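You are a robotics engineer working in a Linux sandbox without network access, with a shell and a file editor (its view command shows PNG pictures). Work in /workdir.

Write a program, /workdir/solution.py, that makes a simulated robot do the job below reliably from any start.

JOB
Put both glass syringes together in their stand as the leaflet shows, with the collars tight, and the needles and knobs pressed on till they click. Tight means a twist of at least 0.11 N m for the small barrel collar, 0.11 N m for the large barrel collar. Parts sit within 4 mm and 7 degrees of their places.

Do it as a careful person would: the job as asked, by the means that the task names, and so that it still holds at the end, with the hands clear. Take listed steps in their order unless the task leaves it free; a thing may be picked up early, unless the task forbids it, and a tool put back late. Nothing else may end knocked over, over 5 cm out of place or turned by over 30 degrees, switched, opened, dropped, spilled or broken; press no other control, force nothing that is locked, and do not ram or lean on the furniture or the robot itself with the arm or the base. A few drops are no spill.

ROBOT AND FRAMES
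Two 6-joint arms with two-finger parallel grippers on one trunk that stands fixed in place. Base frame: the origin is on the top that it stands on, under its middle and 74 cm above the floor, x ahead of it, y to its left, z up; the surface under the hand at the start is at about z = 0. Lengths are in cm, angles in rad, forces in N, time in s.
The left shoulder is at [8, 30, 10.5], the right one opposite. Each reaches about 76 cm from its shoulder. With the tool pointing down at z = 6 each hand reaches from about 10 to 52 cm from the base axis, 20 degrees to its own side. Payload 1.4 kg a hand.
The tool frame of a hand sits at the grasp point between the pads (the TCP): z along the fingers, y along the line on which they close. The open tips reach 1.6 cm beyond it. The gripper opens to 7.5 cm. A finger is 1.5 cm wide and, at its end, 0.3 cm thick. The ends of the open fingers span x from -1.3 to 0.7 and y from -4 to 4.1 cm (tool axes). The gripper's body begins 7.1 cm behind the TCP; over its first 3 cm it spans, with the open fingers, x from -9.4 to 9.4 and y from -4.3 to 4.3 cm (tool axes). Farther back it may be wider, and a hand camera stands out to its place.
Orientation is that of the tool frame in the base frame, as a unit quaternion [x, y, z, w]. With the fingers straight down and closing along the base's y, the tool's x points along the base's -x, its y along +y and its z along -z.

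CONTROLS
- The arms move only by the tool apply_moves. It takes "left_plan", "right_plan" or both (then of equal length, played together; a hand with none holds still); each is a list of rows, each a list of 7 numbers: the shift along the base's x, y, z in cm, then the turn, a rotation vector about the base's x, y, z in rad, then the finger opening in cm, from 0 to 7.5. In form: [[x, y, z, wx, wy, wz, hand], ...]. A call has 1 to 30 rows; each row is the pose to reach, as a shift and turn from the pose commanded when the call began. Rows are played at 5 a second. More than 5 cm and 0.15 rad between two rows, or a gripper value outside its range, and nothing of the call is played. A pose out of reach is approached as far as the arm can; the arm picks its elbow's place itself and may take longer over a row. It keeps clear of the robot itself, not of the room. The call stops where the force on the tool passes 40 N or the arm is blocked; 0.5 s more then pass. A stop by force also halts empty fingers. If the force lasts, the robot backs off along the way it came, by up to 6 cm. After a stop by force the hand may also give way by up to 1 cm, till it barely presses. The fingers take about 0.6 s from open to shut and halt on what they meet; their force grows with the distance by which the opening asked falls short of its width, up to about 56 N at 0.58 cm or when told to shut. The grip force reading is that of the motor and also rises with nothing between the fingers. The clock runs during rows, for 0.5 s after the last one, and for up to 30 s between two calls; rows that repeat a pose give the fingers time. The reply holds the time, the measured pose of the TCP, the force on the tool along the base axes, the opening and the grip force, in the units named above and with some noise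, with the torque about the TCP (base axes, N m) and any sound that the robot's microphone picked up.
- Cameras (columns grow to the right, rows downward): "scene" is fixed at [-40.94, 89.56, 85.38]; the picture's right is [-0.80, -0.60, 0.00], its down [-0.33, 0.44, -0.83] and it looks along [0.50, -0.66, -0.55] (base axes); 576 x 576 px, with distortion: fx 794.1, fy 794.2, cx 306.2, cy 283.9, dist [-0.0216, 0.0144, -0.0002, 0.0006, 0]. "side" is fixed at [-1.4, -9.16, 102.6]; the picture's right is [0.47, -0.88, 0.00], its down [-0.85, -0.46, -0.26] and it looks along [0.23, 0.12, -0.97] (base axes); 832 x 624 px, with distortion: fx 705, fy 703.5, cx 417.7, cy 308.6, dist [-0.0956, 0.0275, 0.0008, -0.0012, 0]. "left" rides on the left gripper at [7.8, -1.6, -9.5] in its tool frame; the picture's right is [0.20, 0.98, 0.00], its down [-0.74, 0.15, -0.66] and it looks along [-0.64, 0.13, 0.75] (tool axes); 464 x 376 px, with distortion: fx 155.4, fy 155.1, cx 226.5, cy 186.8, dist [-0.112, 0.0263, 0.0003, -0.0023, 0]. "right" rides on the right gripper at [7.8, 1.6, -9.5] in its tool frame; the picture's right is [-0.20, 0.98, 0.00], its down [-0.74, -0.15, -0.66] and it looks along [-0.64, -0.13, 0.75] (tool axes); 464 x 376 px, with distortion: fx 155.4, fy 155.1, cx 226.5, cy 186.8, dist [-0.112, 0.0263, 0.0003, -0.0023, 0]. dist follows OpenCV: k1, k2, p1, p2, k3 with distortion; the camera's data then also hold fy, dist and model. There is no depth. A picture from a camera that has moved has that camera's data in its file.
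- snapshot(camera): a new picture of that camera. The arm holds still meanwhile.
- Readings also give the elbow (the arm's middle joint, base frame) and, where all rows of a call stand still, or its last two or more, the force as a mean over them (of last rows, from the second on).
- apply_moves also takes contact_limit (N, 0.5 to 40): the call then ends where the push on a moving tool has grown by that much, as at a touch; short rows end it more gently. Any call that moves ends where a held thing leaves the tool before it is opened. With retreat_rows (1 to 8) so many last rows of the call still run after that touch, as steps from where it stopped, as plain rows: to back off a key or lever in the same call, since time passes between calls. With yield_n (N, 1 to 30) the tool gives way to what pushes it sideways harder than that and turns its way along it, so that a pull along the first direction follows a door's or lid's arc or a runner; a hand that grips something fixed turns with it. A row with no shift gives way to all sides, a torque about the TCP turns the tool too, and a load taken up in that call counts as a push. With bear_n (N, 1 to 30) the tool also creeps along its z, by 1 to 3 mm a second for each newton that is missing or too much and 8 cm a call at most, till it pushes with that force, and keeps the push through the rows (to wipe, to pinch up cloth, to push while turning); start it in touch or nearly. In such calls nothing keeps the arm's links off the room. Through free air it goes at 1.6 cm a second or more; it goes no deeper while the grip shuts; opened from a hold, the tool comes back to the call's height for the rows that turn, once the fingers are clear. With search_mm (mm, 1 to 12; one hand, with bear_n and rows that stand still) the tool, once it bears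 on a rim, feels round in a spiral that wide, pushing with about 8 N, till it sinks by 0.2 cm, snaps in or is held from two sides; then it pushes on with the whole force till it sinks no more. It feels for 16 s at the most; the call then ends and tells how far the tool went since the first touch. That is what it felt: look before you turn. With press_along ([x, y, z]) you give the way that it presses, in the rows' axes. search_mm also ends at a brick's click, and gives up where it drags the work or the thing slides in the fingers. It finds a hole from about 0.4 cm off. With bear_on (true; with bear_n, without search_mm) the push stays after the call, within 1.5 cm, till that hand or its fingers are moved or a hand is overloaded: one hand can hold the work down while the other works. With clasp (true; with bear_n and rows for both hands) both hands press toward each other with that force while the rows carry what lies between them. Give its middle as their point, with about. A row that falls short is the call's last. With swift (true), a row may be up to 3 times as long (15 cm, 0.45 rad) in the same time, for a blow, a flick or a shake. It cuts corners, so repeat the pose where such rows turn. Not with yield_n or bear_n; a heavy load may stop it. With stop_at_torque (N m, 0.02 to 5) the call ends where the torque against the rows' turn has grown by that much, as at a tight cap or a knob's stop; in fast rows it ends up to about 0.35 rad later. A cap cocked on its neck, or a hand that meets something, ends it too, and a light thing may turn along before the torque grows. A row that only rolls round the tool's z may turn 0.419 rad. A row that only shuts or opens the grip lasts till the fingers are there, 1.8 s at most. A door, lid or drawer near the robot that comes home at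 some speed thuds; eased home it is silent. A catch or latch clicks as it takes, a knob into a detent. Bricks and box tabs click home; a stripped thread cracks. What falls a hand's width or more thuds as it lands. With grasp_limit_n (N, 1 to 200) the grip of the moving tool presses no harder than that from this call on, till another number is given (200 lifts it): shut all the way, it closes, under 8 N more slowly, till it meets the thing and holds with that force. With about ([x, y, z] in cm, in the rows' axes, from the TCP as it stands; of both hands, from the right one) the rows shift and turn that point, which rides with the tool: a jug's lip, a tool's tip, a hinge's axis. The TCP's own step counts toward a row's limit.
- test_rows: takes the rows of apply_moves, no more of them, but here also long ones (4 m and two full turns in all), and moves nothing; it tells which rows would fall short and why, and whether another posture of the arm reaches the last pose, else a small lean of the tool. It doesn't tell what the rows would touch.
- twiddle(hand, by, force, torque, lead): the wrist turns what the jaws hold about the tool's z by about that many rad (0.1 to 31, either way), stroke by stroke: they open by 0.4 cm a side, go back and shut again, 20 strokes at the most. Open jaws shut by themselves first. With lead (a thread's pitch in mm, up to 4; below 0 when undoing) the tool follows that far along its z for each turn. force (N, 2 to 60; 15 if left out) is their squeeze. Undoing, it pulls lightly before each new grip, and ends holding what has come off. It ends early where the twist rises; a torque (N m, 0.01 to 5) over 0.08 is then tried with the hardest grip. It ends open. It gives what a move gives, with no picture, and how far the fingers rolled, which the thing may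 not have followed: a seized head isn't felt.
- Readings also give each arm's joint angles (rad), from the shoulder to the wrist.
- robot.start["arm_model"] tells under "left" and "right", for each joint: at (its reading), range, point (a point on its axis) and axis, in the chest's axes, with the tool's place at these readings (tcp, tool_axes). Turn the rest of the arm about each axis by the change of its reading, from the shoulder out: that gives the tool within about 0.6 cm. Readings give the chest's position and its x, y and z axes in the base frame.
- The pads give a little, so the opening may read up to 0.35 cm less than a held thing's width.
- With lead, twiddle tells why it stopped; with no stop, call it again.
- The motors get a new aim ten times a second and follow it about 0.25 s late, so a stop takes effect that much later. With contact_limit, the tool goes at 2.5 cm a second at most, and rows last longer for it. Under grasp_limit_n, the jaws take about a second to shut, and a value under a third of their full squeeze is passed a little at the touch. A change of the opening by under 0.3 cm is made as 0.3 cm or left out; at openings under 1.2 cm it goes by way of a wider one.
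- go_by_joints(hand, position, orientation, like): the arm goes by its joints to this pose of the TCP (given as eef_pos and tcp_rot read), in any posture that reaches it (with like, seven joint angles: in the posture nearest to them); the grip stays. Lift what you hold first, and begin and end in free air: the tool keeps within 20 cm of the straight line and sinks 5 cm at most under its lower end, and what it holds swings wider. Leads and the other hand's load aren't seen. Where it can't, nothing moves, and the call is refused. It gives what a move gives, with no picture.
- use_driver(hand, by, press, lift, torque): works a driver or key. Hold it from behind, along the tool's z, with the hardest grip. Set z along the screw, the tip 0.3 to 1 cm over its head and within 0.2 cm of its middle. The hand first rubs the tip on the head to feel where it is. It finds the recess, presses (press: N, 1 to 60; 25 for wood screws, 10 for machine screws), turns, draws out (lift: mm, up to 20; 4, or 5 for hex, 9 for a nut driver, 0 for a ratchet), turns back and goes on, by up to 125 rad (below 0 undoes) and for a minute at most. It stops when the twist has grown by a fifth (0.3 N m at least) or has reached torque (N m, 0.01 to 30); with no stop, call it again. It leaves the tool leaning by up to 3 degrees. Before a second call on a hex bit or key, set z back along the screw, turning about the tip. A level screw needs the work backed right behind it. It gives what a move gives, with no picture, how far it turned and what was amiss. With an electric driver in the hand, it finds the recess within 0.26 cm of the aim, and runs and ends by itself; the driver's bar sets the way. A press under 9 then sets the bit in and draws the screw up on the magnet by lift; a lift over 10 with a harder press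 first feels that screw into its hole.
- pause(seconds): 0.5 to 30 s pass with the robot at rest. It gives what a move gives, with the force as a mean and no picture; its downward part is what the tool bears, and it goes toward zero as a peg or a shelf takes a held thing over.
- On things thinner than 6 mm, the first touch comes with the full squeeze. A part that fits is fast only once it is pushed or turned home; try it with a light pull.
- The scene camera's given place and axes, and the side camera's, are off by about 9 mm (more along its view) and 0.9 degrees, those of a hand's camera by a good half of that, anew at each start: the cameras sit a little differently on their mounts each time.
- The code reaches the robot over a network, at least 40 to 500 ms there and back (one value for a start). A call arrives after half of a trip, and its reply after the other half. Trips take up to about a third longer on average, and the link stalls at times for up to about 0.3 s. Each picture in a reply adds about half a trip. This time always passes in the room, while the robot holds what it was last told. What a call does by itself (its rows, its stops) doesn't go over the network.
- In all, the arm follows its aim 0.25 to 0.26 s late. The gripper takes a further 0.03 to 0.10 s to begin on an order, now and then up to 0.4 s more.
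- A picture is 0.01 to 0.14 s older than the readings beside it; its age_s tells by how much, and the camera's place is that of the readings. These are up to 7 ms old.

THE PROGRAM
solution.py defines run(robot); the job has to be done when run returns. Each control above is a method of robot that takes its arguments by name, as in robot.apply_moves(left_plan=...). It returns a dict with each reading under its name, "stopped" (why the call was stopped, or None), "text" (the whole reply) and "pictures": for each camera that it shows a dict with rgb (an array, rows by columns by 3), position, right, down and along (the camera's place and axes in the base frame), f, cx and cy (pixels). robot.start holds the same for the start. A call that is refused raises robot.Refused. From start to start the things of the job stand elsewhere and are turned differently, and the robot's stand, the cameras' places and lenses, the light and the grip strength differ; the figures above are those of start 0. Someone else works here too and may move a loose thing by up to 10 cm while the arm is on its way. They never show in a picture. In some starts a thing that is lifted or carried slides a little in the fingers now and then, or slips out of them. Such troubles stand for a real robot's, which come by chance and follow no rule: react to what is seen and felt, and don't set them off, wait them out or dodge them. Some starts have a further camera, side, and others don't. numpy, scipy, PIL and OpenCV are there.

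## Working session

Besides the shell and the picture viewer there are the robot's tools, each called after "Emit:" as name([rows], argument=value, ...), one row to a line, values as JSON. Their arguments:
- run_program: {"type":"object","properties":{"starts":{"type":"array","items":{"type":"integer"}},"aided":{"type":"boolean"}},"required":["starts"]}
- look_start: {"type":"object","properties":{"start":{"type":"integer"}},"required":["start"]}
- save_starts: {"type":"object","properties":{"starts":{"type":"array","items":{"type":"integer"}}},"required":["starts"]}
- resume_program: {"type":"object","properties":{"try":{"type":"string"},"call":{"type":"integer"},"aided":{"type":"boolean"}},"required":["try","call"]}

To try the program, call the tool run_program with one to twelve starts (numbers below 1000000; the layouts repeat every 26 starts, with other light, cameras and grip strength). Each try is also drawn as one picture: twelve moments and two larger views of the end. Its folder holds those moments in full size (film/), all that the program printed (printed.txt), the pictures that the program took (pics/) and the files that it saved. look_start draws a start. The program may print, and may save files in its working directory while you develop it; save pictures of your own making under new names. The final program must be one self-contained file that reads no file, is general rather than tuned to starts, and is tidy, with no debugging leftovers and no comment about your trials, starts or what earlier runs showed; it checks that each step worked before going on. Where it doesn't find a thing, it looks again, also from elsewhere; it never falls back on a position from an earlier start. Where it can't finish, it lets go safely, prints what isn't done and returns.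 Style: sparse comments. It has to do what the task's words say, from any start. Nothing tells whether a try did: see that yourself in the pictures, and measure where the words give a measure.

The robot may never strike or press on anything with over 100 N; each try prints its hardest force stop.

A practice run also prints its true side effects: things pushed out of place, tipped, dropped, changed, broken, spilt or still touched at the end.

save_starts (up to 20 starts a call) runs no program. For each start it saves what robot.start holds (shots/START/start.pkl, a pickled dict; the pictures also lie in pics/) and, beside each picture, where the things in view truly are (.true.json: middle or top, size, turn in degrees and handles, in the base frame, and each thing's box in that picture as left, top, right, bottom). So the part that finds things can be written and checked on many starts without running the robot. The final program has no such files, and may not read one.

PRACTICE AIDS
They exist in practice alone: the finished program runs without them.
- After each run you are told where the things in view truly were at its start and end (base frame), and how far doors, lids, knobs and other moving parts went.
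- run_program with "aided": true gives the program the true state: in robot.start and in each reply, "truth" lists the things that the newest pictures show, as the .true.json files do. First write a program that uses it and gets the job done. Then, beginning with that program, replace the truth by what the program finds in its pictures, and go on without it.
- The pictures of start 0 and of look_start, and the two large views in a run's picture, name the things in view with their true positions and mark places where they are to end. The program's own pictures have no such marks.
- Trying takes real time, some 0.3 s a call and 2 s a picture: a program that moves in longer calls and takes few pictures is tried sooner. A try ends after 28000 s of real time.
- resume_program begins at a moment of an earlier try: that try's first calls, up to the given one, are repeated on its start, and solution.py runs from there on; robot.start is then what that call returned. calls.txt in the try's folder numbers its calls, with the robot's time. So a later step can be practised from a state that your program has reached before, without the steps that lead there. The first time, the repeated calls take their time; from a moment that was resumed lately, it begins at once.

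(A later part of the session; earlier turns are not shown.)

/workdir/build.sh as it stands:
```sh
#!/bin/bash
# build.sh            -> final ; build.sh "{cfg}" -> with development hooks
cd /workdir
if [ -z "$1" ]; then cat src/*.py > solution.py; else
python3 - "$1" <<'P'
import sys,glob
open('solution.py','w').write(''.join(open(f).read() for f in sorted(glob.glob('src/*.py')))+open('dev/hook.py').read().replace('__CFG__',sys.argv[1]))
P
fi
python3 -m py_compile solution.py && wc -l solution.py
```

```bash
cd /workdir; cat src/e_xmap.py src/f_rig.py src/g_eyes.py
```

```text
# ---------------------------------------------------------------- finding things on the table

CELL = .25
GRID = np.dstack(np.meshgrid(np.arange(-4, 82, CELL), np.arange(-86, 64, CELL), indexing='ij'))
ROBOT_FEET = np.array([box(6, -30, -1, 9, 3.8, 9.6), box(6, 30, -1, 9, 3.8, 9.6), cylinder(0, 0, -1, 9, 5.2)])
HOLDS = {'barrel block': ('barrel', .4, 1), 'plunger block': ('plunger', .6, 1), 'needle block': ('needle', .6, .6)}


def grid_at(z):
    return np.dstack([GRID, np.full(GRID.shape[:2], z)]).astype(np.float32)


def table_map(views, heights, known=()):
    """What the views agree to show at these heights, known things aside: not the table, something dark, and how well."""
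    total = np.zeros(GRID.shape[:2] + (3,), np.float32)
    for view in views:
        view.place()
        colours = view.colours.copy()
        for thing in known:
            p, R = thing.frame()
            for solid in thing.opaque:
                X = (outline([solid], (view.eye - p) @ R, .5)[0] @ R.T + p - view.eye) @ view.axes
                X = X[X[:, 2] > .35 * norm(X)]
                if len(X):
                    cv2.fillConvexPoly(colours, cv2.convexHull(view.pixels(X).round().astype(np.int32)), (0, 0, 0))
        layers = []
        for z in heights:
            seen, uv = view.sees(grid_at(z))
            layers.append(seen[..., None] * cv2.remap(colours, uv.astype(np.float32), None, cv2.INTER_LINEAR))
        far = norm(grid_at(0) - view.eye)
        total += (np.minimum(1, (30 / far) ** 2) * np.clip(4 * view.eye[2] / far - .9, 0, 1))[..., None] * np.min(layers, 0)
    return total[..., 0] / (total[..., 2] + .005), total[..., 1] / (total[..., 2] + .005), total[..., 2]


def find_table(scene, views):
    """The walls stand at the table's right and far edges."""
    solid, _, weight = table_map(views, [0])
    free = cv2.morphologyEx(((solid < .4) & (weight > .03)).astype(np.uint8), cv2.MORPH_OPEN, np.ones((7, 7)))
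    _, labels, stats, _ = cv2.connectedComponentsWithStats(free)
    if len(stats) < 2:
        raise Trouble('the table is not seen')
    x, y = GRID[labels == 1 + stats[1:, cv2.CC_STAT_AREA].argmax()].T
    scene.wall, scene.left, scene.back = np.percentile(y, 1), np.percentile(y, 99.8), np.percentile(x, 99)


def footprint_scores(within, around, hx, hy, r, yaws, rim):
    """The mean of one map within a footprint less that of the other round it: best score and yaw for each cell."""
    n = int((math.hypot(hx, hy) + r + rim) / CELL) + 2
    P = np.dstack(np.meshgrid(*[np.arange(-n, n + 1) * CELL] * 2, [0], indexing='ij'))
    best, turn = np.full(within.shape, -9.0), np.zeros(within.shape)
    for yaw in yaws:
        gap = solid_gaps(P, np.array([[0, 0, -99, 99, hx, hy, r, yaw]]))[..., 0]
        inside, outside = (gap < -.1) * np.where(gap > -rim, 1, .4), (gap > .2) & (gap < rim)
        score = (cv2.filter2D(within.astype(np.float32), -1, inside / inside.sum())
                 - cv2.filter2D(around.astype(np.float32), -1, outside / outside.sum()))
        best, turn = np.maximum(best, score), np.where(score > best, yaw, turn)
    return best, turn


def candidates(scene, thing, views, count):
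    """Likely places of a thing that stands on the table: score, foot and yaw."""
    _, _, _, top, hx, hy, r, _ = thing.opaque[0]
    others = [t for t in scene.known() if isinstance(t.root, Thing) and t.root is not thing]
    heights = [0] if thing.kind == 'leaflet' else [top - .3] if r else [.2, top]
    solid, dark, weight = table_map(views, heights, [t for t in others if t.kind != 'leaflet'])
    black = thing.kind == 'knob' or thing.name == 'needle block'
    evidence = np.minimum(1, (solid + dark) * .62) ** 2 * np.minimum(1, .3 + 3 * dark) if black else np.maximum(solid - .6 * dark, 0) ** 3
    feet = np.vstack([ROBOT_FEET] + [t.upright()[:1] for t in others if t.parent is None])
    taken = solid_gaps(grid_at(.9), feet).min(-1) < .2
    taken |= (GRID[..., 1] < scene.wall) | (GRID[..., 1] > scene.left) | (GRID[..., 0] > scene.back)
    unknown = taken | (weight < .02)
    yaws = np.arange(-135, -44, 2) if thing.kind == 'leaflet' else np.arange(0, 180, 180 if r else 3)
    score, turn = footprint_scores(np.where(taken, 0, np.where(unknown, .3, evidence)), np.where(unknown, .3, evidence),
                                   hx, hy, r, yaws * DEG, 2.5 if thing.kind == 'leaflet' else 1.3)
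    places = []
    for _ in range(count):
        i = np.unravel_index(score.argmax(), score.shape)
        places.append((score[i], np.r_[GRID[i], 0], turn[i]))
        score[norm(GRID - GRID[i]) < (2.2 if r else 6)] = -9
    return places


def fill(scene, block):
    """Believes a block's parts to stand in it."""
    kind, z, share = HOLDS[block.name]
    for size in SIZES:
        scene[size + ' ' + kind].seat(block, z, SLOT[size] * share, spread_of(.04, .02, 1), 2)


def fit_stored(scene, views, things):
    """Fits things to earlier views; returns the mean support."""
    support = [np.zeros(1)]
    for view in views:
        scene.belief.fade(view.arm.jitter, 0, JITTER)
        scene.fit(view, things)
        support += scene.support(view, things)
        scene.belief.fade(view.arm.jitter, 0, JITTER)
    return np.concatenate(support).mean()


def find(scene, thing, views):
    """Tries the likely places of a thing against the views' edges and keeps the best, if it is good."""
    belief, trials = scene.belief, []
    first, last_yaw = thing.name in HOLDS and not thing.ever_found, thing.yaw
    places = candidates(scene, thing, views, 4)
    saved = belief.save()
    for score, foot, yaw in places:
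        if score < max(.25, places[0][0] - .35):
            continue
        yaw += math.pi * (abs(wrap(yaw - last_yaw)) > math.pi / 2)
        belief.restore(saved)
        thing.put(None, foot, rot(2, yaw), spread_of(.6, 0, 0, 2.5 * (thing.opaque[0, 6] == 0)))
        shown = [len(scene.edges(view, [thing])[0][0]) for view in views]
        best = [views[i] for i in np.argsort(shown)[::-1][:5] if shown[i] > 6]
        support = fit_stored(scene, best, [thing])
        trials.append((support + .3 * score, support, belief.save(), thing.turn))
        note('   try', thing.name, thing.point(0), score, support, len(best))
    belief.restore(saved)
    thing.found = bool(trials) and max(t[1] for t in trials) > .5
    if thing.found:
        _, _, state, thing.turn = max(trials, key=lambda t: t[0])
        belief.restore(state)
        thing.ever_found = True
        if first:
            fill(scene, thing)
    return thing.found


def turn_round(scene, thing):
    """Swaps the ends of a block or the stand."""
    thing.turn = thing.turn @ rot(2, math.pi)


def ends_evidence(scene, thing, view):
    """How much better the view fits the small and large ends as believed than swapped."""
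    family, saved, scores = scene.family(thing), scene.belief.save(), []
    for _ in range(2):
        scene.belief.fade(view.arm.jitter, 0, JITTER)
        thing.loosen(spread_of(.2, 0, 0, 1))
        scene.fit(view, family)
        scores.append((np.concatenate(scene.support(view, family)) - .5).sum())
        scene.belief.restore(saved)
        turn_round(scene, thing)
    return scores[0] - scores[1]


# ---------------------------------------------------------------- moving and looking

class Dropped(Trouble):
    """The held part left the fingers."""


def row_between(a, b):
    return np.r_[b[0] - a[0], log_rot(b[1] @ a[1].T)]


class Rig:
    def __init__(self, robot):
        self.robot, self.belief = robot, Belief()
        self.arms = {hand: Arm(hand, self.belief, robot.start) for hand in SIDE}
        self.scene = Scene(self.belief, min(self.arms['right'].pose()[0][1] - 9, -42))
        self.sounds = []
        self.random = np.random.default_rng(0)

    def play(self, arm, rows, **options):
        """Plays rows of shift and turn; returns why they were stopped, if they were."""
        before = forward(arm.hand, arm.motors)
        plan = [[*map(float, row), float(arm.opening)] for row in rows]
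        try:
            reply = self.robot.apply_moves(**{arm.hand + '_plan': plan}, **options)
        except self.robot.Refused as refusal:
            raise Trouble('a move was refused: %s' % refusal)
        for each in self.arms.values():
            each.read(reply)
        if reply.get('heard'):
            self.sounds.append(str(reply['heard']))
        stopped = reply.get('stopped')
        arm.push = np.zeros(6) if stopped else arm.push + rows[-1] - row_between(before, forward(arm.hand, arm.motors))
        if stopped and 'left the tool' in stopped:
            raise Dropped('the part left the fingers')
        return stopped

    def grip(self, arm, opening, force=200):
        arm.opening = opening
        self.play(arm, np.zeros((1, 6)), grasp_limit_n=force)

    def follow(self, arm, links, pace, **options):
        """Goes through link angles from where the arm is, by at most pace cm a row."""
        motors = arm.to_motors(links)
        motors[-1] = arm.to_motors(links[-1], arm.play_at(motors[-1, 0]))
        motors = np.vstack([arm.motors, motors])
        p, R = forward(arm.hand, motors)
        turn = np.maximum(norm(log_rot(R[1:] @ np.swapaxes(R[:-1], 1, 2))), .8 * abs(np.diff(motors, axis=0)).max(1))
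        s = np.r_[0, np.cumsum(np.maximum(norm(np.diff(p, axis=0)) / pace, turn / min(.125, .06 * pace)) + 1e-6)]
        n = math.ceil(s[-1]) + (s[-1] > 2)
        steps = np.minimum(1, .5 * np.minimum(np.arange(n) + 1, n - np.arange(n)))
        marks = np.cumsum(steps) / steps.sum() * s[-1]
        p, R = forward(arm.hand, np.array([np.interp(marks, s, angle) for angle in motors.T]).T)
        poses = list(zip(p, R)) + [(p[-1], R[-1])]
        origin = forward(arm.hand, arm.motors)
        for i in range(0, len(poses), 30):
            chunk = poses[i:i + 30]
            stopped = self.play(arm, [row_between(origin, pose) for pose in chunk], **options)
            if stopped:
                return stopped
            origin = chunk[-1]
        return None

    def line(self, arm, p, R=None, pace=1.5, within=None):
        """Straight move through free air, repeated until the TCP is within so many cm."""
        R = arm.pose()[1] if R is None else R
        for _ in range(7 if within else 1):
            p0, R0 = arm.pose()
            t = np.linspace(0, 1, 2 + int(norm(p - p0) + 20 * norm(log_rot(R @ R0.T))))[1:, None]
            links = arm.reach(p0 + t * (p - p0), Rotation.from_rotvec(t * log_rot(R @ R0.T)).as_matrix() @ R0)
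            if arm.leeway(links).min() < -.03:
                raise Trouble('a straight move is out of reach')
            stopped = self.follow(arm, links, pace)
            if stopped:
                raise Trouble(stopped)
            if within and norm(arm.pose()[0] - p) < within:
                break
        if norm(arm.pose()[0] - p) > 1.2:
            raise Trouble('the %s hand fell short' % arm.hand)

    def nudge(self, arm, p, R, more=np.zeros(6)):
        """One short move by what the TCP lacks of the pose, and more."""
        row = row_between(forward(arm.hand, arm.motors), arm.aimed(p, R)) + more
        n = math.ceil(max(norm(row[:3]) / .8, norm(row[3:]) / .05, .1))
        stopped = self.play(arm, np.linspace(0, 1, n + 1)[1:, None] * row)
        if stopped:
            raise Trouble(stopped)

    def space(self, arm, soft=(), without=(), alone=False):
        other = None if alone else self.arms[OTHER[arm.hand]].spheres()
        return Space(arm, self.scene.solids(without), other, soft)

    def vias(self, arm, ends, n):
        p, R = arm.pose(np.array(ends))
        near = [arm.reach(p + rise * UP - back * R[..., 2] * [1, 1, 0], R) for rise in (0, 3, 7, 12) for back in (0, 6, 14)][1:]
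        u = self.random.uniform
        turn, r = -SIDE[arm.hand] * u(-.6, 1.7, n), u(18, 46, n)
        high = pivot(arm.hand) + np.c_[r * np.cos(turn), r * np.sin(turn), u(8, 28, n)]
        return np.vstack(near + [arm.reach(high, aim(turn + u(-.7, .7, n), u(.3, 1.3, n)))])

    def travel(self, arm, goal, room=2.5, may_ask=True):
        """Planned move to the link angles goal; the other hand makes way if it has to."""
        other = self.arms[OTHER[arm.hand]]
        if may_ask:
            self.make_way(arm, goal[None])
        for n, share in ((90, 1), (260, .6)):
            way = self.space(arm).route(arm.links, goal, self.vias(arm, (arm.links, goal), n), room * share)
            if way:
                break
            if may_ask and not other.held:
                self.park(other)
        else:
            arm.shunned.append(goal)
            raise Trouble('no clear way for the %s hand' % arm.hand)
        links = np.vstack([np.linspace(a, b, 3 + int(abs(b - a).max() / .03))[1:] for a, b in zip(way, way[1:])])
        stopped = self.follow(arm, links, 2.6 if arm.held else 3.6)
        if stopped or norm(arm.pose()[0] - arm.pose(goal)[0]) > 2:
            arm.shunned.append(goal)
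            raise Trouble('the %s hand was held up: %s' % (arm.hand, stopped))

    def make_way(self, arm, links):
        other = self.arms[OTHER[arm.hand]]
        if not other.held and mutual_gap(arm.spheres(links), other.spheres()).min() < 3:
            self.park(other)

    def park(self, arm):
        """Raises the hand over its own side of the table."""
        turn, r, z = np.array(list(itertools.product(SIDE[arm.hand] * vec(.6, .3, 0, -.2), (24, 29), (25, 29)))).T
        links = arm.reach(pivot(arm.hand) * [1, 1, 0] + np.c_[r * np.cos(turn), r * np.sin(turn), z], aim(turn, 45 * DEG))
        best = links[np.argmax(np.minimum(self.space(arm).gap(links), 4) + SIDE[arm.hand] * turn - .01 * r)]
        if abs(best - arm.links).max() > .1:
            self.travel(arm, best, may_ask=False)

    def unfold(self):
        """Leans both arms back from where they start, clear of whatever stands on the table."""
        for arm in self.arms.values():
            self.follow(arm, arm.links - np.linspace(.1, 1, 10)[:, None] * vec(0, .45, 0, 0, 0, 0), 3)
            self.park(arm)


# ---------------------------------------------------------------- looking

ON_TABLE = ('stand', 'plunger block', 'barrel block', 'needle block', 'large collar', 'small collar', 'small knob', 'large knob')


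class Eyes(Rig):
    def __init__(self, robot):
        super().__init__(robot)
        self.first = {hand: View(robot.start['pictures'][hand], arm, self.arms[OTHER[hand]]) for hand, arm in self.arms.items()}

    def snapshot(self, arm):
        return View(self.robot.snapshot(camera=arm.hand)['pictures'][arm.hand], arm, self.arms[OTHER[arm.hand]])

    def lookout(self, arm, wanted, earlier):
        """Link angles whose picture adds most to what the earlier views show of the table."""
        u, n = self.random.uniform, 1500
        turn, r = -SIDE[arm.hand] * u(-.9, 1.6, n), u(20, 46, n)
        links = arm.reach(pivot(arm.hand) * [1, 1, 0] + np.c_[r * np.cos(turn), r * np.sin(turn), u(15, 24, n)],
                          aim(turn + u(-1.3, 1.3, n), u(8, 30, n) * DEG))
        links = links[arm.leeway(links) > .06][:400]
        links = links[self.space(arm).gap(links) > 3]
        if not len(links):
            raise Trouble('no free place to look from')

        def worth(view):
            return view.sees(TABLE_CELLS, 12)[0] * np.minimum(1, (33 / norm(TABLE_CELLS - view.eye)) ** 2)

        shown = [(worth(view), unit(TABLE_CELLS - view.eye)) for view in earlier]
        wanted = wanted * np.exp(-sum(w for w, _ in shown))
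        probe, gains = copy.copy(self.first[arm.hand]), []
        probe.depth = np.where(probe.depth > 0, 1e3, 0)
        for q in links:
            probe.eye, probe.axes = arm.lens(q)
            new, rays = worth(probe), unit(TABLE_CELLS - probe.eye)
            for w, old in shown:
                new *= 1 - .8 * w * np.exp(-(norm(rays - old) / .4) ** 2)
            gains.append(wanted @ (1 - np.exp(-new)) * math.exp(-.15 * arm.dislike(q)))
        return links[np.argmax(gains)]

    def sweep(self, arm, views, openings, wanted=np.ones(len(TABLE_CELLS))):
        for opening in openings:
            try:
                self.grip(arm, opening, 10)
                self.travel(arm, self.lookout(arm, wanted, views))
                views.append(self.snapshot(arm))
            except Trouble as trouble:
                note('skipped a view:', trouble)

    def survey(self):
        """Looks over the table with both hands, learns the arms' errors and finds every thing."""
        scene, views = self.scene, []
        self.unfold()
        level = list(self.first.values())
        for arm in self.arms.values():
            level.append(self.snapshot(arm))
            self.sweep(arm, views, (7.5, 4, 7.5, 2, 0, 7.5))
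            self.park(arm)
        views += level
        for view in views:
            fit_hand(view)
        match_views(views, self.belief)
        for view in views:
            view.mask_robot()
        find_table(scene, views)
        _, foot, yaw = candidates(scene, scene['leaflet'], views, 1)[0]
        scene['leaflet'].put(None, foot, rot(2, yaw), np.zeros(6))
        for name in ON_TABLE:
            find(scene, scene[name], views)
        self.find_missing()
        for name in ('barrel block', 'plunger block', 'stand'):
            self.tell_ends(scene[name], views)

    def find_missing(self):
        """Looks for whatever is not where it was believed: first near there, then all over the table."""
        for turn in range(4):
            missing = [self.scene[name] for name in ON_TABLE if not self.scene[name].found]
            if not missing:
                return
            note('looking for', [t.name for t in missing])
            views, wanted = [], np.ones(len(TABLE_CELLS))
            if turn < 2 and missing[0].ever_found:
                wanted = np.exp(-(norm(TABLE_CELLS - missing[0].point(0)) / 13) ** 2)
            for arm in self.arms.values():
                if not arm.held:
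                    self.sweep(arm, views, (7.5,) * (2 if wanted.min() < 1 else 5), wanted)
                    self.park(arm)
            for thing in missing:
                find(self.scene, thing, views)
        raise Trouble('cannot find the ' + missing[0].name)

    def tell_ends(self, thing, views):
        """Settles which end of a block or the stand is the large one, looking closer until it is plain."""
        evidence, sides = sum(ends_evidence(self.scene, thing, view) for view in views), []
        for turn in range(7):
            note('ends of', thing.name, evidence)
            if evidence < 0:
                turn_round(self.scene, thing)
                evidence = -evidence
            if evidence > 18:
                break
            try:
                view = self.look(np.array([thing.point(thing.height, SLOT[SIZES[turn % 2]])]), across=sides, steep=True)
                sides.append(thing.point(0) - view.eye)
                evidence += ends_evidence(self.scene, thing, view)
            except Trouble as trouble:
                note('no look:', trouble)
            self.find_missing()

    def viewpoint(self, arm, points, across, steep, keep_clear):
        """Score and link angles of the best place to see the points from, across the directions given."""
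        target, u, n = points.mean(0), self.random.uniform, 2500
        heading, slope, far = u(-math.pi, math.pi, n), u(15, 50 if steep else 78, n) * DEG, u(12, 36, n)
        R = aim(heading + u(-.5, .5, n), slope - u(0, 30, n) * DEG)
        links = arm.reach(target - far[:, None] * aim(heading, slope)[..., 2] - R @ arm.lens_place, R)
        links = np.vstack([arm.links, links[arm.leeway(links) > .08]])
        p, R = arm.pose(links)
        rays = target - p - R @ arm.lens_place
        score = -.13 * norm(rays) - arm.dislike(links) * .6 - .004 * norm((links - arm.links) * JOINT_COST)
        for side in across:
            score += 3 / len(across) * np.minimum(abs(np.cross(unit(rays), unit(side * [1, 1, 0]))[:, 2]), .8)
        score[0] += .3
        space, probe = self.space(arm), copy.copy(self.first[arm.hand])
        other = self.arms[OTHER[arm.hand]].spheres(load=NO_LOAD)
        order = np.argsort(-score)
        for group in np.array_split(order, 1 + len(order) // 40):
            gap = space.gap(links[group])
            if keep_clear is not None:
                gap = np.minimum(gap, mutual_gap(arm.spheres(links[group]), keep_clear) - 1)
            for i in group[gap > 1.8]:
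                probe.eye, probe.axes = arm.lens(links[i])
                near = points + .6 * unit(probe.eye - points)
                if (self.first[arm.hand].at(probe.depth, probe.sees(points)[1]).all() and norm(probe.project(points) - probe.centre).max() < 150
                        and segment_gap(other, np.tile(probe.eye, (len(near), 1)), near).min() > .15
                        and not self.scene.hides(near, probe.eye).any()):
                    return score[i], links[i]
        return -99, None

    def look(self, points, arms=None, across=(), steep=False, keep_clear=None):
        """Brings a free hand's camera to where it shows the points, and observes."""
        options = [(*self.viewpoint(arm, points, across, steep, keep_clear), arm)
                   for arm in arms or self.arms.values() if not arm.held]
        _, links, arm = max(options, key=lambda option: option[0], default=(0, None, None))
        if links is None:
            raise Trouble('no free place to look from')
        if abs(links - arm.links).max() > .01:
            self.travel(arm, links, may_ask=False)
        return self.observe(arm)

    def observe(self, arm):
        """Takes a picture and fits all things to it. One that it shows to be gone counts as missing."""
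        view, scene = self.snapshot(arm), self.scene
        things = [t for t in scene.known() if t.kind != 'leaflet']
        for thing in things:
            if thing.parent is None:
                thing.loosen(spread_of(.04, 0, 0, .25 * (thing.opaque[0, 6] == 0)))
        saved = self.belief.save()
        scene.fit(view, things)
        view.support = dict(zip(things, scene.support(view, things)))
        astray = self.astray(view)
        if astray:
            self.belief.restore(saved)
            for thing in astray:
                thing.loosen(spread_of(.8, 0, 0, 4 * (thing.opaque[0, 6] == 0)))
            scene.fit(view, things)
            view.support = dict(zip(things, scene.support(view, things)))
            astray = self.astray(view)
        if astray:
            self.belief.restore(saved)
            scene.fit(view, [t for t in things if t.root not in astray])
            for thing in astray:
                note('astray:', thing.name)
                thing.found = False
        for each in self.arms.values():
            self.weigh(each)
        return view

    def astray(self, view):
        out = []
        for thing in view.support:
            if thing.parent is None and norm(thing.point(0) - view.eye) < 42:
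                support = view.support[thing]
                if len(support) > (60 if thing.opaque[0, 6] == 0 else 14) and support.mean() < .4:
                    out.append(thing)
        return out

    def weigh(self, arm):
        """Notes the room that the held part takes, in tool axes."""
        arm.load = NO_LOAD
        if arm.held:
            p, R = arm.pose()
            S = np.vstack([t.spheres() for t in self.scene.family(arm.held)])
            arm.load = np.c_[(S[:, :3] - p) @ R, S[:, 3]]
```

```bash
cd /workdir; cat src/h_hands.py src/i_job.py dev/hook.py
```

```text
# ---------------------------------------------------------------- picking up and putting in

Grasp = collections.namedtuple('Grasp', 'point depth tilts')
GRASPS = {'barrel': Grasp(vec(0, 0, .2), 3.0, (30, 36, 42, 50, 60)),
          'plunger': Grasp(vec(0, 0, .4), 2.5, (30, 36, 42, 50, 60)),
          'collar': Grasp(vec(.1, 0, .9), 1.08, (22, 27, 33, 40, 46)),
          'knob': Grasp(vec(.1, 0, .9), 1.25, (22, 27, 33, 40, 46))}
HEADINGS = np.arange(0, 360, 7.5) * DEG
Plan = collections.namedtuple('Plan', 'arm height turns')
Gate = collections.namedtuple('Gate', 'tip holder z x')


def width(part):
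    return .5 if part.kind == 'plunger' else 2 * part.opaque[0, 6]


def tip_drop(tilt):
    """How far the fingers' lowest point lies under the TCP."""
    return max(.45 * math.sin(tilt) + 1.6 * math.cos(tilt), .85 * math.sin(tilt) + 1.2 * math.cos(tilt))


def grip_height(part, point, depth, tilt):
    """Where on the part's axis the tool's point lies when the fingers reach this deep under the part's top."""
    return part.height - depth + tip_drop(tilt) + (aim(0, tilt) @ point)[2]


class Hands(Eyes):
    def names(self, *things):
        return [t.name for thing in things for t in self.scene.family(thing)]

    def station(self, arm, part, tilt, foot, rises, soft, force=0, below=0):
        """Best score and tool axes for holding the part with its foot there and at so many cm higher."""
        grasp = GRASPS[part.kind]
        height, R = grip_height(part, grasp.point, grasp.depth, tilt), aim(HEADINGS, tilt)
        p = foot + (height + vec(*rises))[:, None, None] * UP - R @ grasp.point
        links = arm.reach(p, np.broadcast_to(R, p.shape + (3,)))
        up = aim(0, tilt)[2]
        load = np.array([(*(grasp.point + (z - height) * up), part.solids[:, 6].max() if z > 0 else .4)
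                         for z in np.arange(.5 - below, part.height)])
        gap = self.space(arm, soft, self.names(part), alone=True).gap(links, width(part) + 2, load).min(0)
        pressing = links[0] + arm.give(links[0], foot, force)
        score = 1.5 * np.minimum(gap, 2) - arm.dislike(links).max(0) - arm.dislike(pressing) * (force > 0)
        score[gap < .3] = -50
        return score.max(), R[score.argmax()]

    def plan(self, part, stations):
        """Picks the hand, its tilt and its heading at each station: (foot, rises, soft names, force, length below)."""
        best, grasp = (-30, None), GRASPS[part.kind]
        for arm, (rank, tilt) in itertools.product(self.arms.values(), enumerate(vec(*grasp.tilts) * DEG)):
            scores, turns = zip(*[self.station(arm, part, tilt, *station) for station in stations])
            score = (min(scores) + np.mean(scores)) / 2 - .25 * rank
            if min(scores) > -30 and score > best[0]:
                best = score, Plan(arm, grip_height(part, grasp.point, grasp.depth, tilt), turns)
        if best[1] is None:
            raise Trouble('no hand has room to move the ' + part.name)
        note('plan', part.name, best[1].arm.hand, best[0], [(math.acos(-R[2, 2]) / DEG, math.atan2(R[1, 2], R[0, 2]) / DEG) for R in best[1].turns])
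        return best[1]

    def require(self, view, *things):
        """Makes sure that the things are where they are believed."""
        for thing in things:
            support = view.support.get(thing, [])
            if not thing.known or (len(support) > 10 and support.mean() < .33):
                if isinstance(thing.root, Thing):
                    thing.root.found = False
                raise Trouble('the %s is not where it was' % thing.name)

    def glide(self, arm, goal, rises, within=.04):
        """Comes down to goal(0) by these heights over it, and corrects until the TCP is there."""
        for rise in list(rises) + [0] * 6:
            p, R = goal(rise)
            miss = p - arm.pose()[0]
            if rise == 0 and norm(miss[:2]) < within and abs(miss[2]) < .08 and norm(log_rot(R @ arm.pose()[1].T)) < .008:
                break
            self.nudge(arm, p, R)
        miss = goal(0)[0] - arm.pose()[0]
        note('   glide miss', miss, log_rot(goal(0)[1] @ arm.pose()[1].T) / DEG)
        if norm(miss) > .35:
            raise Trouble('the %s hand does not get to its place' % arm.hand)

    def pick(self, part, plan, lift):
        arm, R, point = plan.arm, plan.turns[0], GRASPS[part.kind].point

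        def goal(rise):
            return part.point(plan.height) + rise * UP - R @ point, R

        self.grip(arm, min(width(part) + 2, 7.5))
        self.make_way(arm, arm.reach(goal(0)[0], R)[None])
        self.travel(arm, arm.reach(*goal(lift)))
        self.require(self.observe(arm), part)
        self.line(arm, *goal(GRASPS[part.kind].depth + 1))
        self.require(self.observe(arm), part)
        self.glide(arm, goal, (1.8, .8, .3), .06)
        self.grip(arm, 0, 20)
        self.grip(arm, 0)
        note('   width', arm.width)
        holder = part.parent
        if not -.33 < arm.width - width(part) < .1:
            self.let_go(arm, 3 + GRASPS[part.kind].depth)
            part.root.found = False
            raise Trouble('the fingers did not close on the ' + part.name)
        self.take(arm, part, plan.height)
        if holder:
            self.jostle(holder)
        self.raise_part(arm, lift, 0 if holder is None else 1 if part.kind == 'plunger' else 3)

    def take(self, arm, part, height):
        """Believes the part centred between the fingers."""
        (p, R), (_, axes), grip = arm.pose(), part.frame(), part.point(height)
        across = R[:, 1]
        up = unit(axes[:, 2] - across * (axes[:, 2] @ across))
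        grip = grip - across * ((grip - p) @ across)
        axes = np.c_[np.cross(across, up), across, up]
        part.put(arm, grip - height * up, axes, vec(.08, .02, .06, .3 * DEG, 1.2 * DEG, 0), height)
        arm.held, arm.grip_height, arm.grip_width = part, height, arm.width
        self.weigh(arm)

    def jostle(self, thing):
        thing.root.loosen(spread_of(.15, 0, 0, 1))

    def raise_part(self, arm, lift, careful):
        """Straight up, the first cm in small corrected steps."""
        p, R = arm.pose()
        for rise in np.arange(.4, careful + .5, .6):
            self.nudge(arm, p + rise * UP, R)
        self.line(arm, p + lift * UP, R, pace=.9)
        self.check_grip(arm)

    def check_grip(self, arm):
        if abs(arm.width - arm.grip_width) > .2:
            raise Dropped('the %s left the fingers' % arm.held.name)

    def let_go(self, arm, rise, spare=1.6):
        self.grip(arm, min(arm.width + spare, 7.5))
        arm.held, arm.load = None, NO_LOAD
        p, R = arm.pose()
        self.nudge(arm, p + .6 * UP, R)
        self.line(arm, p + rise * UP, R)

    def holding(self, arm, R, tip, place):
        """The TCP's pose, near the axes R, at which the held part stands upright with its point tip at the place."""
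        p0, R0 = arm.pose()
        R = exp_rot(np.cross(R @ R0.T @ arm.held.frame()[1][:, 2], UP)) @ R
        return place - R @ R0.T @ (arm.held.point(tip) - p0), R

    def present(self, arm, R, gate, travel, above=1.5):
        """Brings the held part over a gate, and looks at both from two sides."""
        part, other = arm.held, self.arms[OTHER[arm.hand]]

        def goal(rise):
            return self.holding(arm, R, gate.tip, gate.holder.point(gate.z, gate.x) + rise * UP)

        stroke = np.array([arm.reach(*goal(rise)) for rise in (above, -travel / 2, -travel)])
        self.make_way(arm, stroke)
        self.travel(arm, arm.reach(*goal(above + 1)))
        self.check_grip(arm)
        part.loosen(vec(.06, .01, .06, .1 * DEG, 1.5 * DEG, 0), arm.grip_height)
        view = self.observe(arm)
        self.require(view, gate.holder)
        self.line(arm, *goal(above))
        points = np.array([gate.holder.point(gate.z + .1, gate.x), part.point(gate.tip)])
        try:
            self.require(self.look(points, [other], [points[0] - view.eye], keep_clear=np.vstack(arm.spheres(stroke))), gate.holder)
        except Trouble as trouble:
            if not gate.holder.known:
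                raise
            note('no side view:', trouble)

    def lower(self, arm, goal, depth, step, strain):
        """Goes down from goal(0) by steps, until it is this deep or lags by strain cm. Returns how deep it got."""
        asked = got = goal(0)[0][2] - arm.pose()[0][2]
        trace = []
        while got < depth - .03 and asked - got < strain:
            more = min(step, depth - got + .1)
            self.nudge(arm, *goal(-got - more))
            asked, got = asked + more, goal(0)[0][2] - arm.pose()[0][2]
            trace.append('%.2f/%.2f(%.0f;%.2f)' % (got, asked - got, arm.force[2], norm((goal(-got)[0] - arm.pose()[0])[:2])))
        note('   lower', *trace)
        return got

    def enter(self, arm, R, gate, depth=.5):
        """Passes the held part's tip through a gate; where it is stopped there, tries again a little aside."""
        rings = [(0, 0)] + [(.11, a) for a in (0, 180, 90, 270)] + [(.22, a) for a in (0, 180, 45, 225, 135, 315, 90, 270)]
        ahead = math.atan2(R[1, 2], R[0, 2])
        for r, angle in rings:
            aside = r * rot(2, ahead + angle * DEG)[:, 0]

            def goal(rise):
                return self.holding(arm, R, gate.tip, gate.holder.point(gate.z, gate.x) + aside + (rise + .2) * UP)

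            self.glide(arm, goal, (.6, .25))
            if self.lower(arm, goal, depth + .2, .2, .55) > depth:
                return lambda rise: goal(rise - .2)
            note('   stopped at the gate', r, angle)
            self.nudge(arm, *goal(.9), -arm.push * 0)
            self.nudge(arm, *goal(.9))
        raise Trouble('the %s does not go into the %s' % (arm.held.name, gate.holder.name))

    def press(self, arm, goal, tip, force, sound=None):
        """Presses straight down ever harder, up to the force or till a sound is heard, and eases off again."""
        rest, drift, heard, trace = arm.push.copy(), np.zeros(6), len(self.sounds), []
        forces = list(np.arange(3, force + 1, 3))
        try:
            while forces:
                f, links = forces.pop(0), arm.links
                point = arm.held.point(tip)
                arm.strain = joint_torques(arm.hand, links, point, f * UP)[1:5]
                p, R = goal(arm.pose()[0][2] - goal(0)[0][2])
                here = forward(arm.hand, arm.motors)
                drift += .4 * row_between(here, arm.aimed(p, R))
                bent = row_between(here, forward(arm.hand, arm.motors + arm.give(links, point, f)))
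                self.nudge(arm, p, R, rest + bent + drift - arm.push)
                miss = goal(0)[0] - arm.pose()[0]
                trace.append('%d:%.2f(%.0f;%.2f;%.1f)' % (f, miss[2], arm.force[2], norm(miss[:2]), norm(log_rot(R @ arm.pose()[1].T)) / DEG))
                if len(self.sounds) > heard:
                    trace.append(self.sounds[-1])
                    heard, forces = 1e9, [x for x in (f / 2, 0) if x < f]
                elif not forces and f > 0:
                    forces = [x for x in (f / 2, 0) if f >= force - 3] if f >= force - 3 else []
        finally:
            arm.strain = np.zeros(4)
            note('   press', *trace)
        return heard == 1e9


# ---------------------------------------------------------------- the job

HUB_DEPTH, KNOB_DEPTH, COLLAR_REST, BRIDGE_TOP = .6, .8, .45, 9.6


class Job(Hands):
    def __init__(self, robot):
        super().__init__(robot)
        self.done = []

    def parts(self, size):
        return [self.scene[size + ' ' + kind] for kind in ('barrel', 'needle', 'plunger', 'collar', 'knob')]

    def source(self, part, lift):
        return part.point(0), (0, lift), ['table'] + ([part.parent.name] if part.parent else []), 0, 0

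    def seat_barrel(self, size):
        barrel, stand = self.parts(size)[0], self.scene['stand']
        plan = self.plan(barrel, [self.source(barrel, 5), (stand.point(BARREL_SEAT, SLOT[size]), (0, 5.8), ['stand'], 0, 0)])
        self.pick(barrel, plan, 5)
        self.put_barrel(size, plan.arm, plan.turns[1])

    def put_barrel(self, size, arm, R):
        barrel, needle = self.parts(size)[:2]
        stand, x = self.scene['stand'], SLOT[size]
        gate = Gate(NOZZLE, stand, SLEEVE_TOP, x)
        if needle.parent is barrel:
            tip = HUB_DEPTH - NEEDLE_LENGTH
            self.present(arm, R, Gate(tip, stand, SLEEVE_TOP, x), 9)
            self.enter(arm, R, Gate(tip, stand, BRIDGE_TOP, x))
        else:
            self.present(arm, R, gate, 2.2, 2.3)
        goal = self.enter(arm, R, gate)
        full = SLEEVE_TOP - BRIDGE_TOP
        got = self.lower(arm, goal, full + .5, .35, .5)
        if abs(got - full) > .35:
            raise Trouble('the %s does not go down in its sleeve' % barrel.name)
        self.nudge(arm, *goal(.4 - got))
        barrel.seat(stand, BARREL_SEAT, x, spread_of(.04, .05, .8), 2)
        self.jostle(stand)
        self.let_go(arm, 4.5)
        self.require(self.observe(arm), barrel)

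    def fit_needle(self, size):
        barrel, needle = self.parts(size)[:2]
        stand, block = self.scene['stand'], self.scene['needle block']
        home = stand.point(BARREL_SEAT, SLOT[size])
        plan = self.plan(barrel, [(home, (0, 5), ['stand'], 0, 0),
                                  (needle.point(NEEDLE_LENGTH - HUB_DEPTH), (0, 6), [block.name, needle.name], 25, 5.7),
                                  (home, (0, 11.4), ['stand'], 0, 5.7)])
        arm, R = plan.arm, plan.turns[1]
        self.pick(barrel, plan, 5)
        gate = Gate(0, needle, NEEDLE_LENGTH, 0)
        self.present(arm, R, gate, 1)
        goal = self.enter(arm, R, gate, .25)
        self.lower(arm, goal, 1, .2, .3)
        if not self.press(arm, goal, 0, 33):
            raise Trouble('the %s did not click' % needle.name)
        needle.seat(barrel, HUB_DEPTH - NEEDLE_LENGTH, 0, spread_of(.03, .1, 1.5), NEEDLE_LENGTH)
        self.weigh(arm)
        self.jostle(block)
        self.raise_part(arm, 6, 4)
        self.observe(arm)
        self.put_barrel(size, arm, plan.turns[2])

    def fit_plunger(self, size):
        barrel, _, plunger = self.parts(size)[:3]
        full = barrel.height - PLUNGER_SEAT
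        plan = self.plan(plunger, [self.source(plunger, 4), (barrel.point(PLUNGER_SEAT), (0, full + 2.5), [barrel.name, 'stand'], 0, 0)])
        arm, R = plan.arm, plan.turns[1]
        self.pick(plunger, plan, 4)
        gate = Gate(0, barrel, barrel.height, 0)
        self.present(arm, R, gate, full)
        goal = self.enter(arm, R, gate)
        got = self.lower(arm, goal, full + .4, .5, .7)
        if abs(got - full) > .35:
            raise Trouble('the %s does not go down in its barrel' % plunger.name)
        self.nudge(arm, *goal(.5 - got))
        plunger.seat(barrel, PLUNGER_SEAT, 0, spread_of(.03, .1, 1.2), .6)
        self.jostle(barrel)
        self.let_go(arm, 4.5)
        self.require(self.observe(arm), plunger)

    def place_collar(self, size):
        barrel, _, plunger, collar, _ = self.parts(size)
        rest = barrel.point(barrel.height - COLLAR_REST)
        plan = self.plan(collar, [self.source(collar, 6), (rest, (0, 6), [barrel.name, plunger.name], 0, 0)])
        arm, R = plan.arm, plan.turns[1]
        self.pick(collar, plan, 6)
        self.present(arm, R, Gate(0, plunger, plunger.height, 0), 3.5)
        self.enter(arm, R, Gate(.9, plunger, plunger.height, 0), .6)
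        goal = self.enter(arm, R, Gate(0, barrel, barrel.height, 0), .2)
        got = self.lower(arm, goal, 1, .2, .4)
        self.nudge(arm, *goal(.3 - got))
        collar.seat(barrel, barrel.height - COLLAR_REST, 0, spread_of(.04, .15, 1.5), .5)
        self.jostle(barrel)
        self.let_go(arm, 5.5)
        self.require(self.observe(arm), collar)

    def fit_knob(self, size):
        barrel, _, plunger, _, knob = self.parts(size)
        plan = self.plan(knob, [self.source(knob, 6), (plunger.point(plunger.height - KNOB_DEPTH), (0, 3.5), self.names(barrel), 25, 0)])
        arm, R = plan.arm, plan.turns[1]
        self.pick(knob, plan, 6)
        gate = Gate(0, plunger, plunger.height, 0)
        self.present(arm, R, gate, 1)
        goal = self.enter(arm, R, gate, .25)
        self.lower(arm, goal, 1.2, .2, .3)
        if not self.press(arm, goal, 0, 33):
            raise Trouble('the %s did not click' % knob.name)
        knob.seat(plunger, plunger.height - KNOB_DEPTH, 0, spread_of(.03, .15, 1.5), .5)
        self.jostle(barrel)
        self.let_go(arm, 4)
        self.require(self.observe(arm), knob)

    def steps(self):
        return [(step, size) for step in (self.seat_barrel, self.fit_needle, self.fit_plunger, self.place_collar, self.fit_knob)
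                for size in SIZES]

    def work(self):
        if not self.done:
            self.survey()
            self.finished('survey')
        for step, size in self.steps():
            name = '%s (%s)' % (step.__name__.replace('_', ' '), size)
            if name in self.done:
                continue
            for attempt in range(3):
                try:
                    self.find_missing()
                    step(size)
                    break
                except Trouble as trouble:
                    print('%s: %s' % (name, trouble))
                    if any(arm.held for arm in self.arms.values()) or attempt == 2:
                        raise
            self.finished(name)

    def finished(self, name):
        self.done.append(name)


def run(robot):
    job = Job(robot)
    try:
        job.work()
    except Trouble as trouble:
        print('Not finished: %s' % trouble)


# ================================================================ development hooks
import sys, pickle, time, os, traceback
sys.path.insert(0, '/workdir/dev')
from base import guard
np.set_printoptions(precision=2, suppress=True, linewidth=250)
CFG = __CFG__
DEV = dict(calls=0, t=0, truth={}, log=open('log.txt', 'w', buffering=1), job=None)


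def fmt(w):
    if isinstance(w, (float, np.floating)): return '%.2f' % w
    if isinstance(w, (list, tuple)): return '[' + ' '.join(map(fmt, w)) + ']'
    return str(w)


def note(*words):
    DEV['log'].write('[%d %.0fs] ' % (DEV['calls'], DEV['t']) + ' '.join(map(fmt, words)) + '\n')


_print = print
def print(*a):
    note('PRINT', *a); _print(*a)


class Proxy:
    def __init__(s, r): s.r, s.start, s.Refused = r, r.start, r.Refused
    def __getattr__(s, name):
        def call(**k):
            rep = getattr(s.r, name)(**k)
            DEV['calls'] += 1; DEV['t'] = rep.get('t', DEV['t'])
            if rep.get('truth'): DEV['truth'] = rep['truth']
            if rep.get('stopped') or rep.get('heard'): note('   !!', rep.get('stopped'), rep.get('heard'))
            if 'would meet' in rep.get('text', '') or 'fell short' in rep.get('text', '') or 'out of reach' in rep.get('text', ''): note('   !! text', rep['text'][:300].replace('\n', ' '))
            if DEV['calls'] > CFG.get('max_calls', 4000): raise SystemExit
            return rep
        return call


def true_of(thing):
    key = {'collar': thing.size + ' barrel collar', 'barrel': thing.size + ' syringe barrel', 'plunger': thing.size + ' syringe plunger', 'needle': 'syringe needle', 'knob': 'thumb knob'}.get(thing.kind, thing.name)
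    T = [t for t in DEV['truth'] if key in t['name']]
    return min(T, key=lambda t: norm(vec(*t['centre']) - thing.point(thing.height / 2))) if T else None


def dump(job, f):
    r, job.robot = job.robot, None
    pickle.dump((job, DEV['calls']), open(f, 'wb')); job.robot = r


_observe = Eyes.observe
def observe(self, arm):
    before = {t.name: (t.parent.hand if isinstance(t.parent, Arm) else t.parent and t.parent.name, t.turn.copy(), t.found) for t in self.scene.things.values()}
    prior = self.belief.save()
    view = _observe(self, arm)
    S = [(t, s) for t, s in view.support.items() if len(s) > 8 and norm(t.point(0) - view.eye) < 40]
    out = []
    for t, s in S:
        k = true_of(t)
        out.append('%s%s %.2f/%d' % (t.name[0], t.kind[:3], s.mean(), len(s)) + (' %s' % (t.point(t.height / 2) - k['centre']).round(1) + ('t%d' % k['tilt'] if k['tilt'] % 180 else '') if k else ''))
    note('   see', arm.hand, ' | '.join(out).replace('  ', ' ').replace('[ ', '['))
    im = cv2.resize((255 * (view.rgb[..., ::-1] / 255.) ** .8).astype(np.uint8), None, fx=3, fy=3, interpolation=cv2.INTER_CUBIC)
    for P, _ in self.scene.edges(view, list(view.support)):
        for u in view.project(P): cv2.circle(im, tuple(np.round(((u + .5) * 3 - .5) * 8).astype(int).tolist()), 8, (0, 0, 255), -1, cv2.LINE_AA, 3)
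    cv2.imwrite('o%04d.jpg' % DEV['calls'], im[::-1, ::-1])
    a = {h: (x.motors, x.play, x.width) for h, x in self.arms.items()}
    pickle.dump(dict(hand=arm.hand, arms=a, prior=prior, things=before, truth=DEV['truth'], rgb=view.rgb, motors=view.motors), open('o%04d.pkl' % DEV['calls'], 'wb'))
    return view
Eyes.observe = observe


def finished(self, name):
    self.done.append(name); note('=== DONE', name)
    dump(self, 'ck%04d.pkl' % DEV['calls'])
    if CFG.get('until') == name: raise SystemExit
Job.finished = finished


def run(robot):
    guard(CFG.get('guard', 5000)); t0 = time.time()
    if __name__ not in sys.modules:
        import types; m = types.ModuleType(__name__); m.__dict__.update(globals()); sys.modules[__name__] = m
    if CFG.get('resume'):
        class U(pickle.Unpickler):
            def find_class(s, m, n): return globals()[n] if n in globals() and not m.startswith(('numpy', 'scipy', 'builtins', 'collections', 'copyreg')) else super().find_class(m, n)
        job, DEV['calls'] = U(open(CFG['resume'], 'rb')).load(); job.robot = Proxy(robot)
    else:
        job = Job(Proxy(robot))
    try:
        exec(CFG.get('do', 'job.work()'))
    except SystemExit: pass
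    except Trouble as e: print('Not finished:', e)
    except Exception: print(traceback.format_exc()[-900:])
    print('done', len(job.done), job.done[-1:], 'calls', DEV['calls'], 'real %.0f' % (time.time() - t0))
```

```bash
cd /workdir; ls runs | tail -30; ls dev; cat dev/base.py | head -40; ./build.sh "{'until':'seat barrel (large)'}"
```

```text
007_start25
007_start4
008_start13
008_start25
008_start4
009_start4
010_start4
011_start4
012_start4
013_start4
014_start4
015_start4
016_start4
016_start5
017_start26
017_start28
017_start29
017_start32
017_start36
017_start45
017_start46
017_start48
018_start26
018_start28
018_start30
018_start35
018_start36
018_start44
018_start46
018_start49
__pycache__
arm.py
base.py
cal1.py
cal2.py
cal3.py
cal4.py
cal5.py
cal6.py
cam.py
coll.py
edge.py
feas1.py
feas2.py
feas3.py
fing1.py
fing2.py
fit1.py
fit2.py
hook.py
kin.py
lg.py
lib.py
mock.py
mont.py
nbv.py
sc1.py
sc2.py
sc3.py
sift1.py
survey1.py
survey2.py
t1.py
t2.py
t3.py
tab.py
truth.py
vw.py
xp.py
import numpy as np, math, pickle, time, cv2
from scipy.spatial.transform import Rotation as Rot
np.set_printoptions(precision=3,suppress=True,linewidth=200)
Z=np.array([0,0,1.0]); D=math.pi/180
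def rv(v): return cv2.Rodrigues(np.asarray(v,float))[0]
def logR(R): return Rot.from_matrix(R).as_rotvec()
def unit(v): return np.asarray(v,float)/np.linalg.norm(v)
def Rx(a): c,s=math.cos(a),math.sin(a); return np.array([[1,0,0],[0,c,-s],[0,s,c]])
def Ry(a): c,s=math.cos(a),math.sin(a); return np.array([[c,0,s],[0,1,0],[-s,0,c]])
def Rz(a): c,s=math.cos(a),math.sin(a); return np.array([[c,-s,0],[s,c,0],[0,0,1]])
R0=np.diag([-1.,1,-1])
def ori(phi,th): return Rz(phi)@Ry(-th)@R0
L1,L2,L3,OFF=26.403,25.224,7.398,0.2402
TOOL=np.array([4.4,0,16.631])
SG={'left':1,'right':-1}
LO={'left':np.array([-3.019,-1.536,.035,-1.536,-1.536,-2.059]),'right':np.array([-2.583,-1.536,.035,-1.536,-1.536,-2.059])}
HI={'left':np.array([2.583,2.059,3.054,1.536,1.536,2.059]),'right':np.array([3.019,2.059,3.054,1.536,1.536,2.059])}
def canon(h,j):
    s=SG[h]; return np.array([-s*j[0],j[1],j[3],j[4],s*(j[5]-math.pi/2),s*j[6]])
def chain(h,q):
    A=Rz(q[0]);b=np.array([6,30*SG[h],10.5])
    p2=b+A@[2,0,0]
    p3=p2+A@Ry(q[1])@[0,0,L1]
    p4=p3+A@Ry(q[1]+q[2]-OFF)@[0,0,L2]
    B=A@Ry(q[1]+q[2]+q[3]-math.pi)
    w=p4+B@[0,0,-L3]
    R=B@Rx(q[4])@Rz(q[5])@R0
    return p2,p3,p4,w,w+R@TOOL,R,B
def fk(h,q):
    c=chain(h,q);return c[4],c[5]
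def ik(h,p,R):
    w=p-R@TOOL-np.array([6,30*SG[h],10.5])
    psi=math.atan2(w[1],w[0]);M=Rz(-psi)@R@R0
    b=math.asin(max(-1,min(1,-M[1,2])));a=math.atan2(M[0,2],M[2,2]);c=math.atan2(M[1,0],M[1,1])
    r=math.hypot(w[0],w[1])-2+L3*math.sin(a);z=w[2]+L3*math.cos(a)
    k=(r*r+z*z-L1*L1-L2*L2)/(2*L1*L2)
    if abs(k)>1: return None
    e=math.acos(k);q2=math.atan2(r,z)-math.atan2(L2*math.sin(e),L1+L2*k);q3=e+OFF
    return np.array([psi,q2,q3,a+math.pi-q2-q3,b,c])
def margin(h,q):
1876 solution.py
```

Emit:
run_program(starts=[26,30], aided=true)

```text
start 26: the program ran to its end; ended at 265 s after 146 calls; force stops 0; side effects: none; picture: runs/019_start26/film.png
truly, at the start (base frame, cm): syringe stand middle [11.4, 13.0, 5.9], turned 177.0 degrees; small syringe barrel middle [34.7, 39.1, 4.1], turned -74.0 degrees; small syringe plunger middle [34.0, -9.6, 5.2], turned -103.0 degrees; large syringe barrel middle [37.5, 29.5, 4.7], turned -74.0 degrees; large syringe plunger middle [31.8, -19.3, 5.8], turned -103.0 degrees; capped syringe needle middle [24.4, 30.2, 3.8], turned -113.0 degrees; small barrel collar middle [20.7, -11.4, 0.7], turned -62.0 degrees; thumb knob middle [41.0, -13.3, 0.8], turned 22.0 degrees; capped syringe needle middle [22.0, 24.7, 3.8], turned -113.0 degrees; large barrel collar middle [13.5, -8.1, 0.7], turned -57.0 degrees; thumb knob middle [30.1, -27.3, 0.8], turned -23.0 degrees; barrel block middle [36.1, 34.3, 1.7], turned -74.0 degrees; needle block middle [23.2, 27.5, 2.2], turned -113.0 degrees; plunger block middle [32.9, -14.5, 0.8], turned -103.0 degrees; leaflet middle [56.1, -2.0, 13.3], turned -90.0 degrees
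truly, at the end (base frame, cm): syringe stand middle [11.4, 13.0, 5.9], turned 177.0 degrees; small syringe barrel middle [16.4, 12.7, 12.3], turned -149.0 degrees; small syringe plunger middle [34.0, -9.6, 5.2], turned -103.0 degrees; large syringe barrel middle [6.4, 13.2, 12.9], turned -164.0 degrees; large syringe plunger middle [31.8, -19.3, 5.8], turned -103.0 degrees; capped syringe needle middle [24.4, 30.2, 3.8], turned -113.0 degrees; small barrel collar middle [20.7, -11.4, 0.7], turned -62.0 degrees; thumb knob middle [41.0, -13.3, 0.8], turned 22.0 degrees; capped syringe needle middle [22.0, 24.7, 3.8], turned -113.0 degrees; large barrel collar middle [13.5, -8.1, 0.7], turned -57.0 degrees; thumb knob middle [30.1, -27.3, 0.8], turned -23.0 degrees; needle block middle [23.2, 27.5, 2.2], turned -113.0 degrees; plunger block middle [32.9, -14.5, 0.8], turned -103.0 degrees; barrel block middle [36.1, 34.3, 1.7], turned -74.0 degrees; leaflet middle [56.1, -2.0, 13.3], turned -90.0 degrees
done 3 ['seat barrel (large)'] calls 146 real 227

start 30: the program ran to its end; ended at 205 s after 138 calls; force stops 0; side effects: none; picture: runs/019_start30/film.png
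truly, at the start (base frame, cm): syringe stand middle [28.5, -1.9, 5.9], turned 164.0 degrees; small syringe barrel middle [40.6, 21.0, 4.1], turned -82.0 degrees; small syringe plunger middle [37.0, -16.5, 5.2], turned -84.0 degrees; large syringe barrel middle [42.0, 11.0, 4.7], turned -82.0 degrees; large syringe plunger middle [38.1, -26.4, 5.8], turned -84.0 degrees; capped syringe needle middle [23.0, 24.3, 3.8], turned -80.0 degrees; small barrel collar middle [26.0, -14.6, 0.7], turned -74.0 degrees; thumb knob middle [22.1, -46.8, 0.8], turned -51.0 degrees; capped syringe needle middle [24.0, 18.4, 3.8], turned -80.0 degrees; large barrel collar middle [26.5, -27.2, 0.7], turned -63.0 degrees; thumb knob middle [30.0, -20.8, 0.8], turned 32.0 degrees; plunger block middle [37.6, -21.4, 0.8], turned -84.0 degrees; barrel block middle [41.3, 16.0, 1.7], turned -82.0 degrees; needle block middle [23.5, 21.3, 2.2], turned -80.0 degrees; leaflet middle [61.9, -3.4, 13.3], turned -90.0 degrees
truly, at the end (base frame, cm): syringe stand middle [28.5, -1.9, 5.9], turned 164.0 degrees; small syringe barrel middle [33.3, -3.3, 12.3], turned -119.0 degrees; small syringe plunger middle [37.0, -16.5, 5.2], turned -84.0 degrees; large syringe barrel middle [23.7, -0.5, 12.9], turned -112.0 degrees; large syringe plunger middle [38.1, -26.4, 5.8], turned -84.0 degrees; capped syringe needle middle [23.0, 24.3, 3.8], turned -80.0 degrees; small barrel collar middle [26.0, -14.6, 0.7], turned -74.0 degrees; thumb knob middle [22.1, -46.8, 0.8], turned -51.0 degrees; capped syringe needle middle [24.0, 18.4, 3.8], turned -80.0 degrees; large barrel collar middle [26.5, -27.2, 0.7], turned -63.0 degrees; thumb knob middle [30.0, -20.8, 0.8], turned 32.0 degrees; needle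 block middle [23.5, 21.3, 2.2], turned -80.0 degrees; plunger block middle [37.6, -21.4, 0.8], turned -84.0 degrees; barrel block middle [41.2, 16.1, 1.7], turned -83.0 degrees; leaflet middle [61.9, -3.4, 13.3], turned -90.0 degrees
done 3 ['seat barrel (large)'] calls 138 real 182
```

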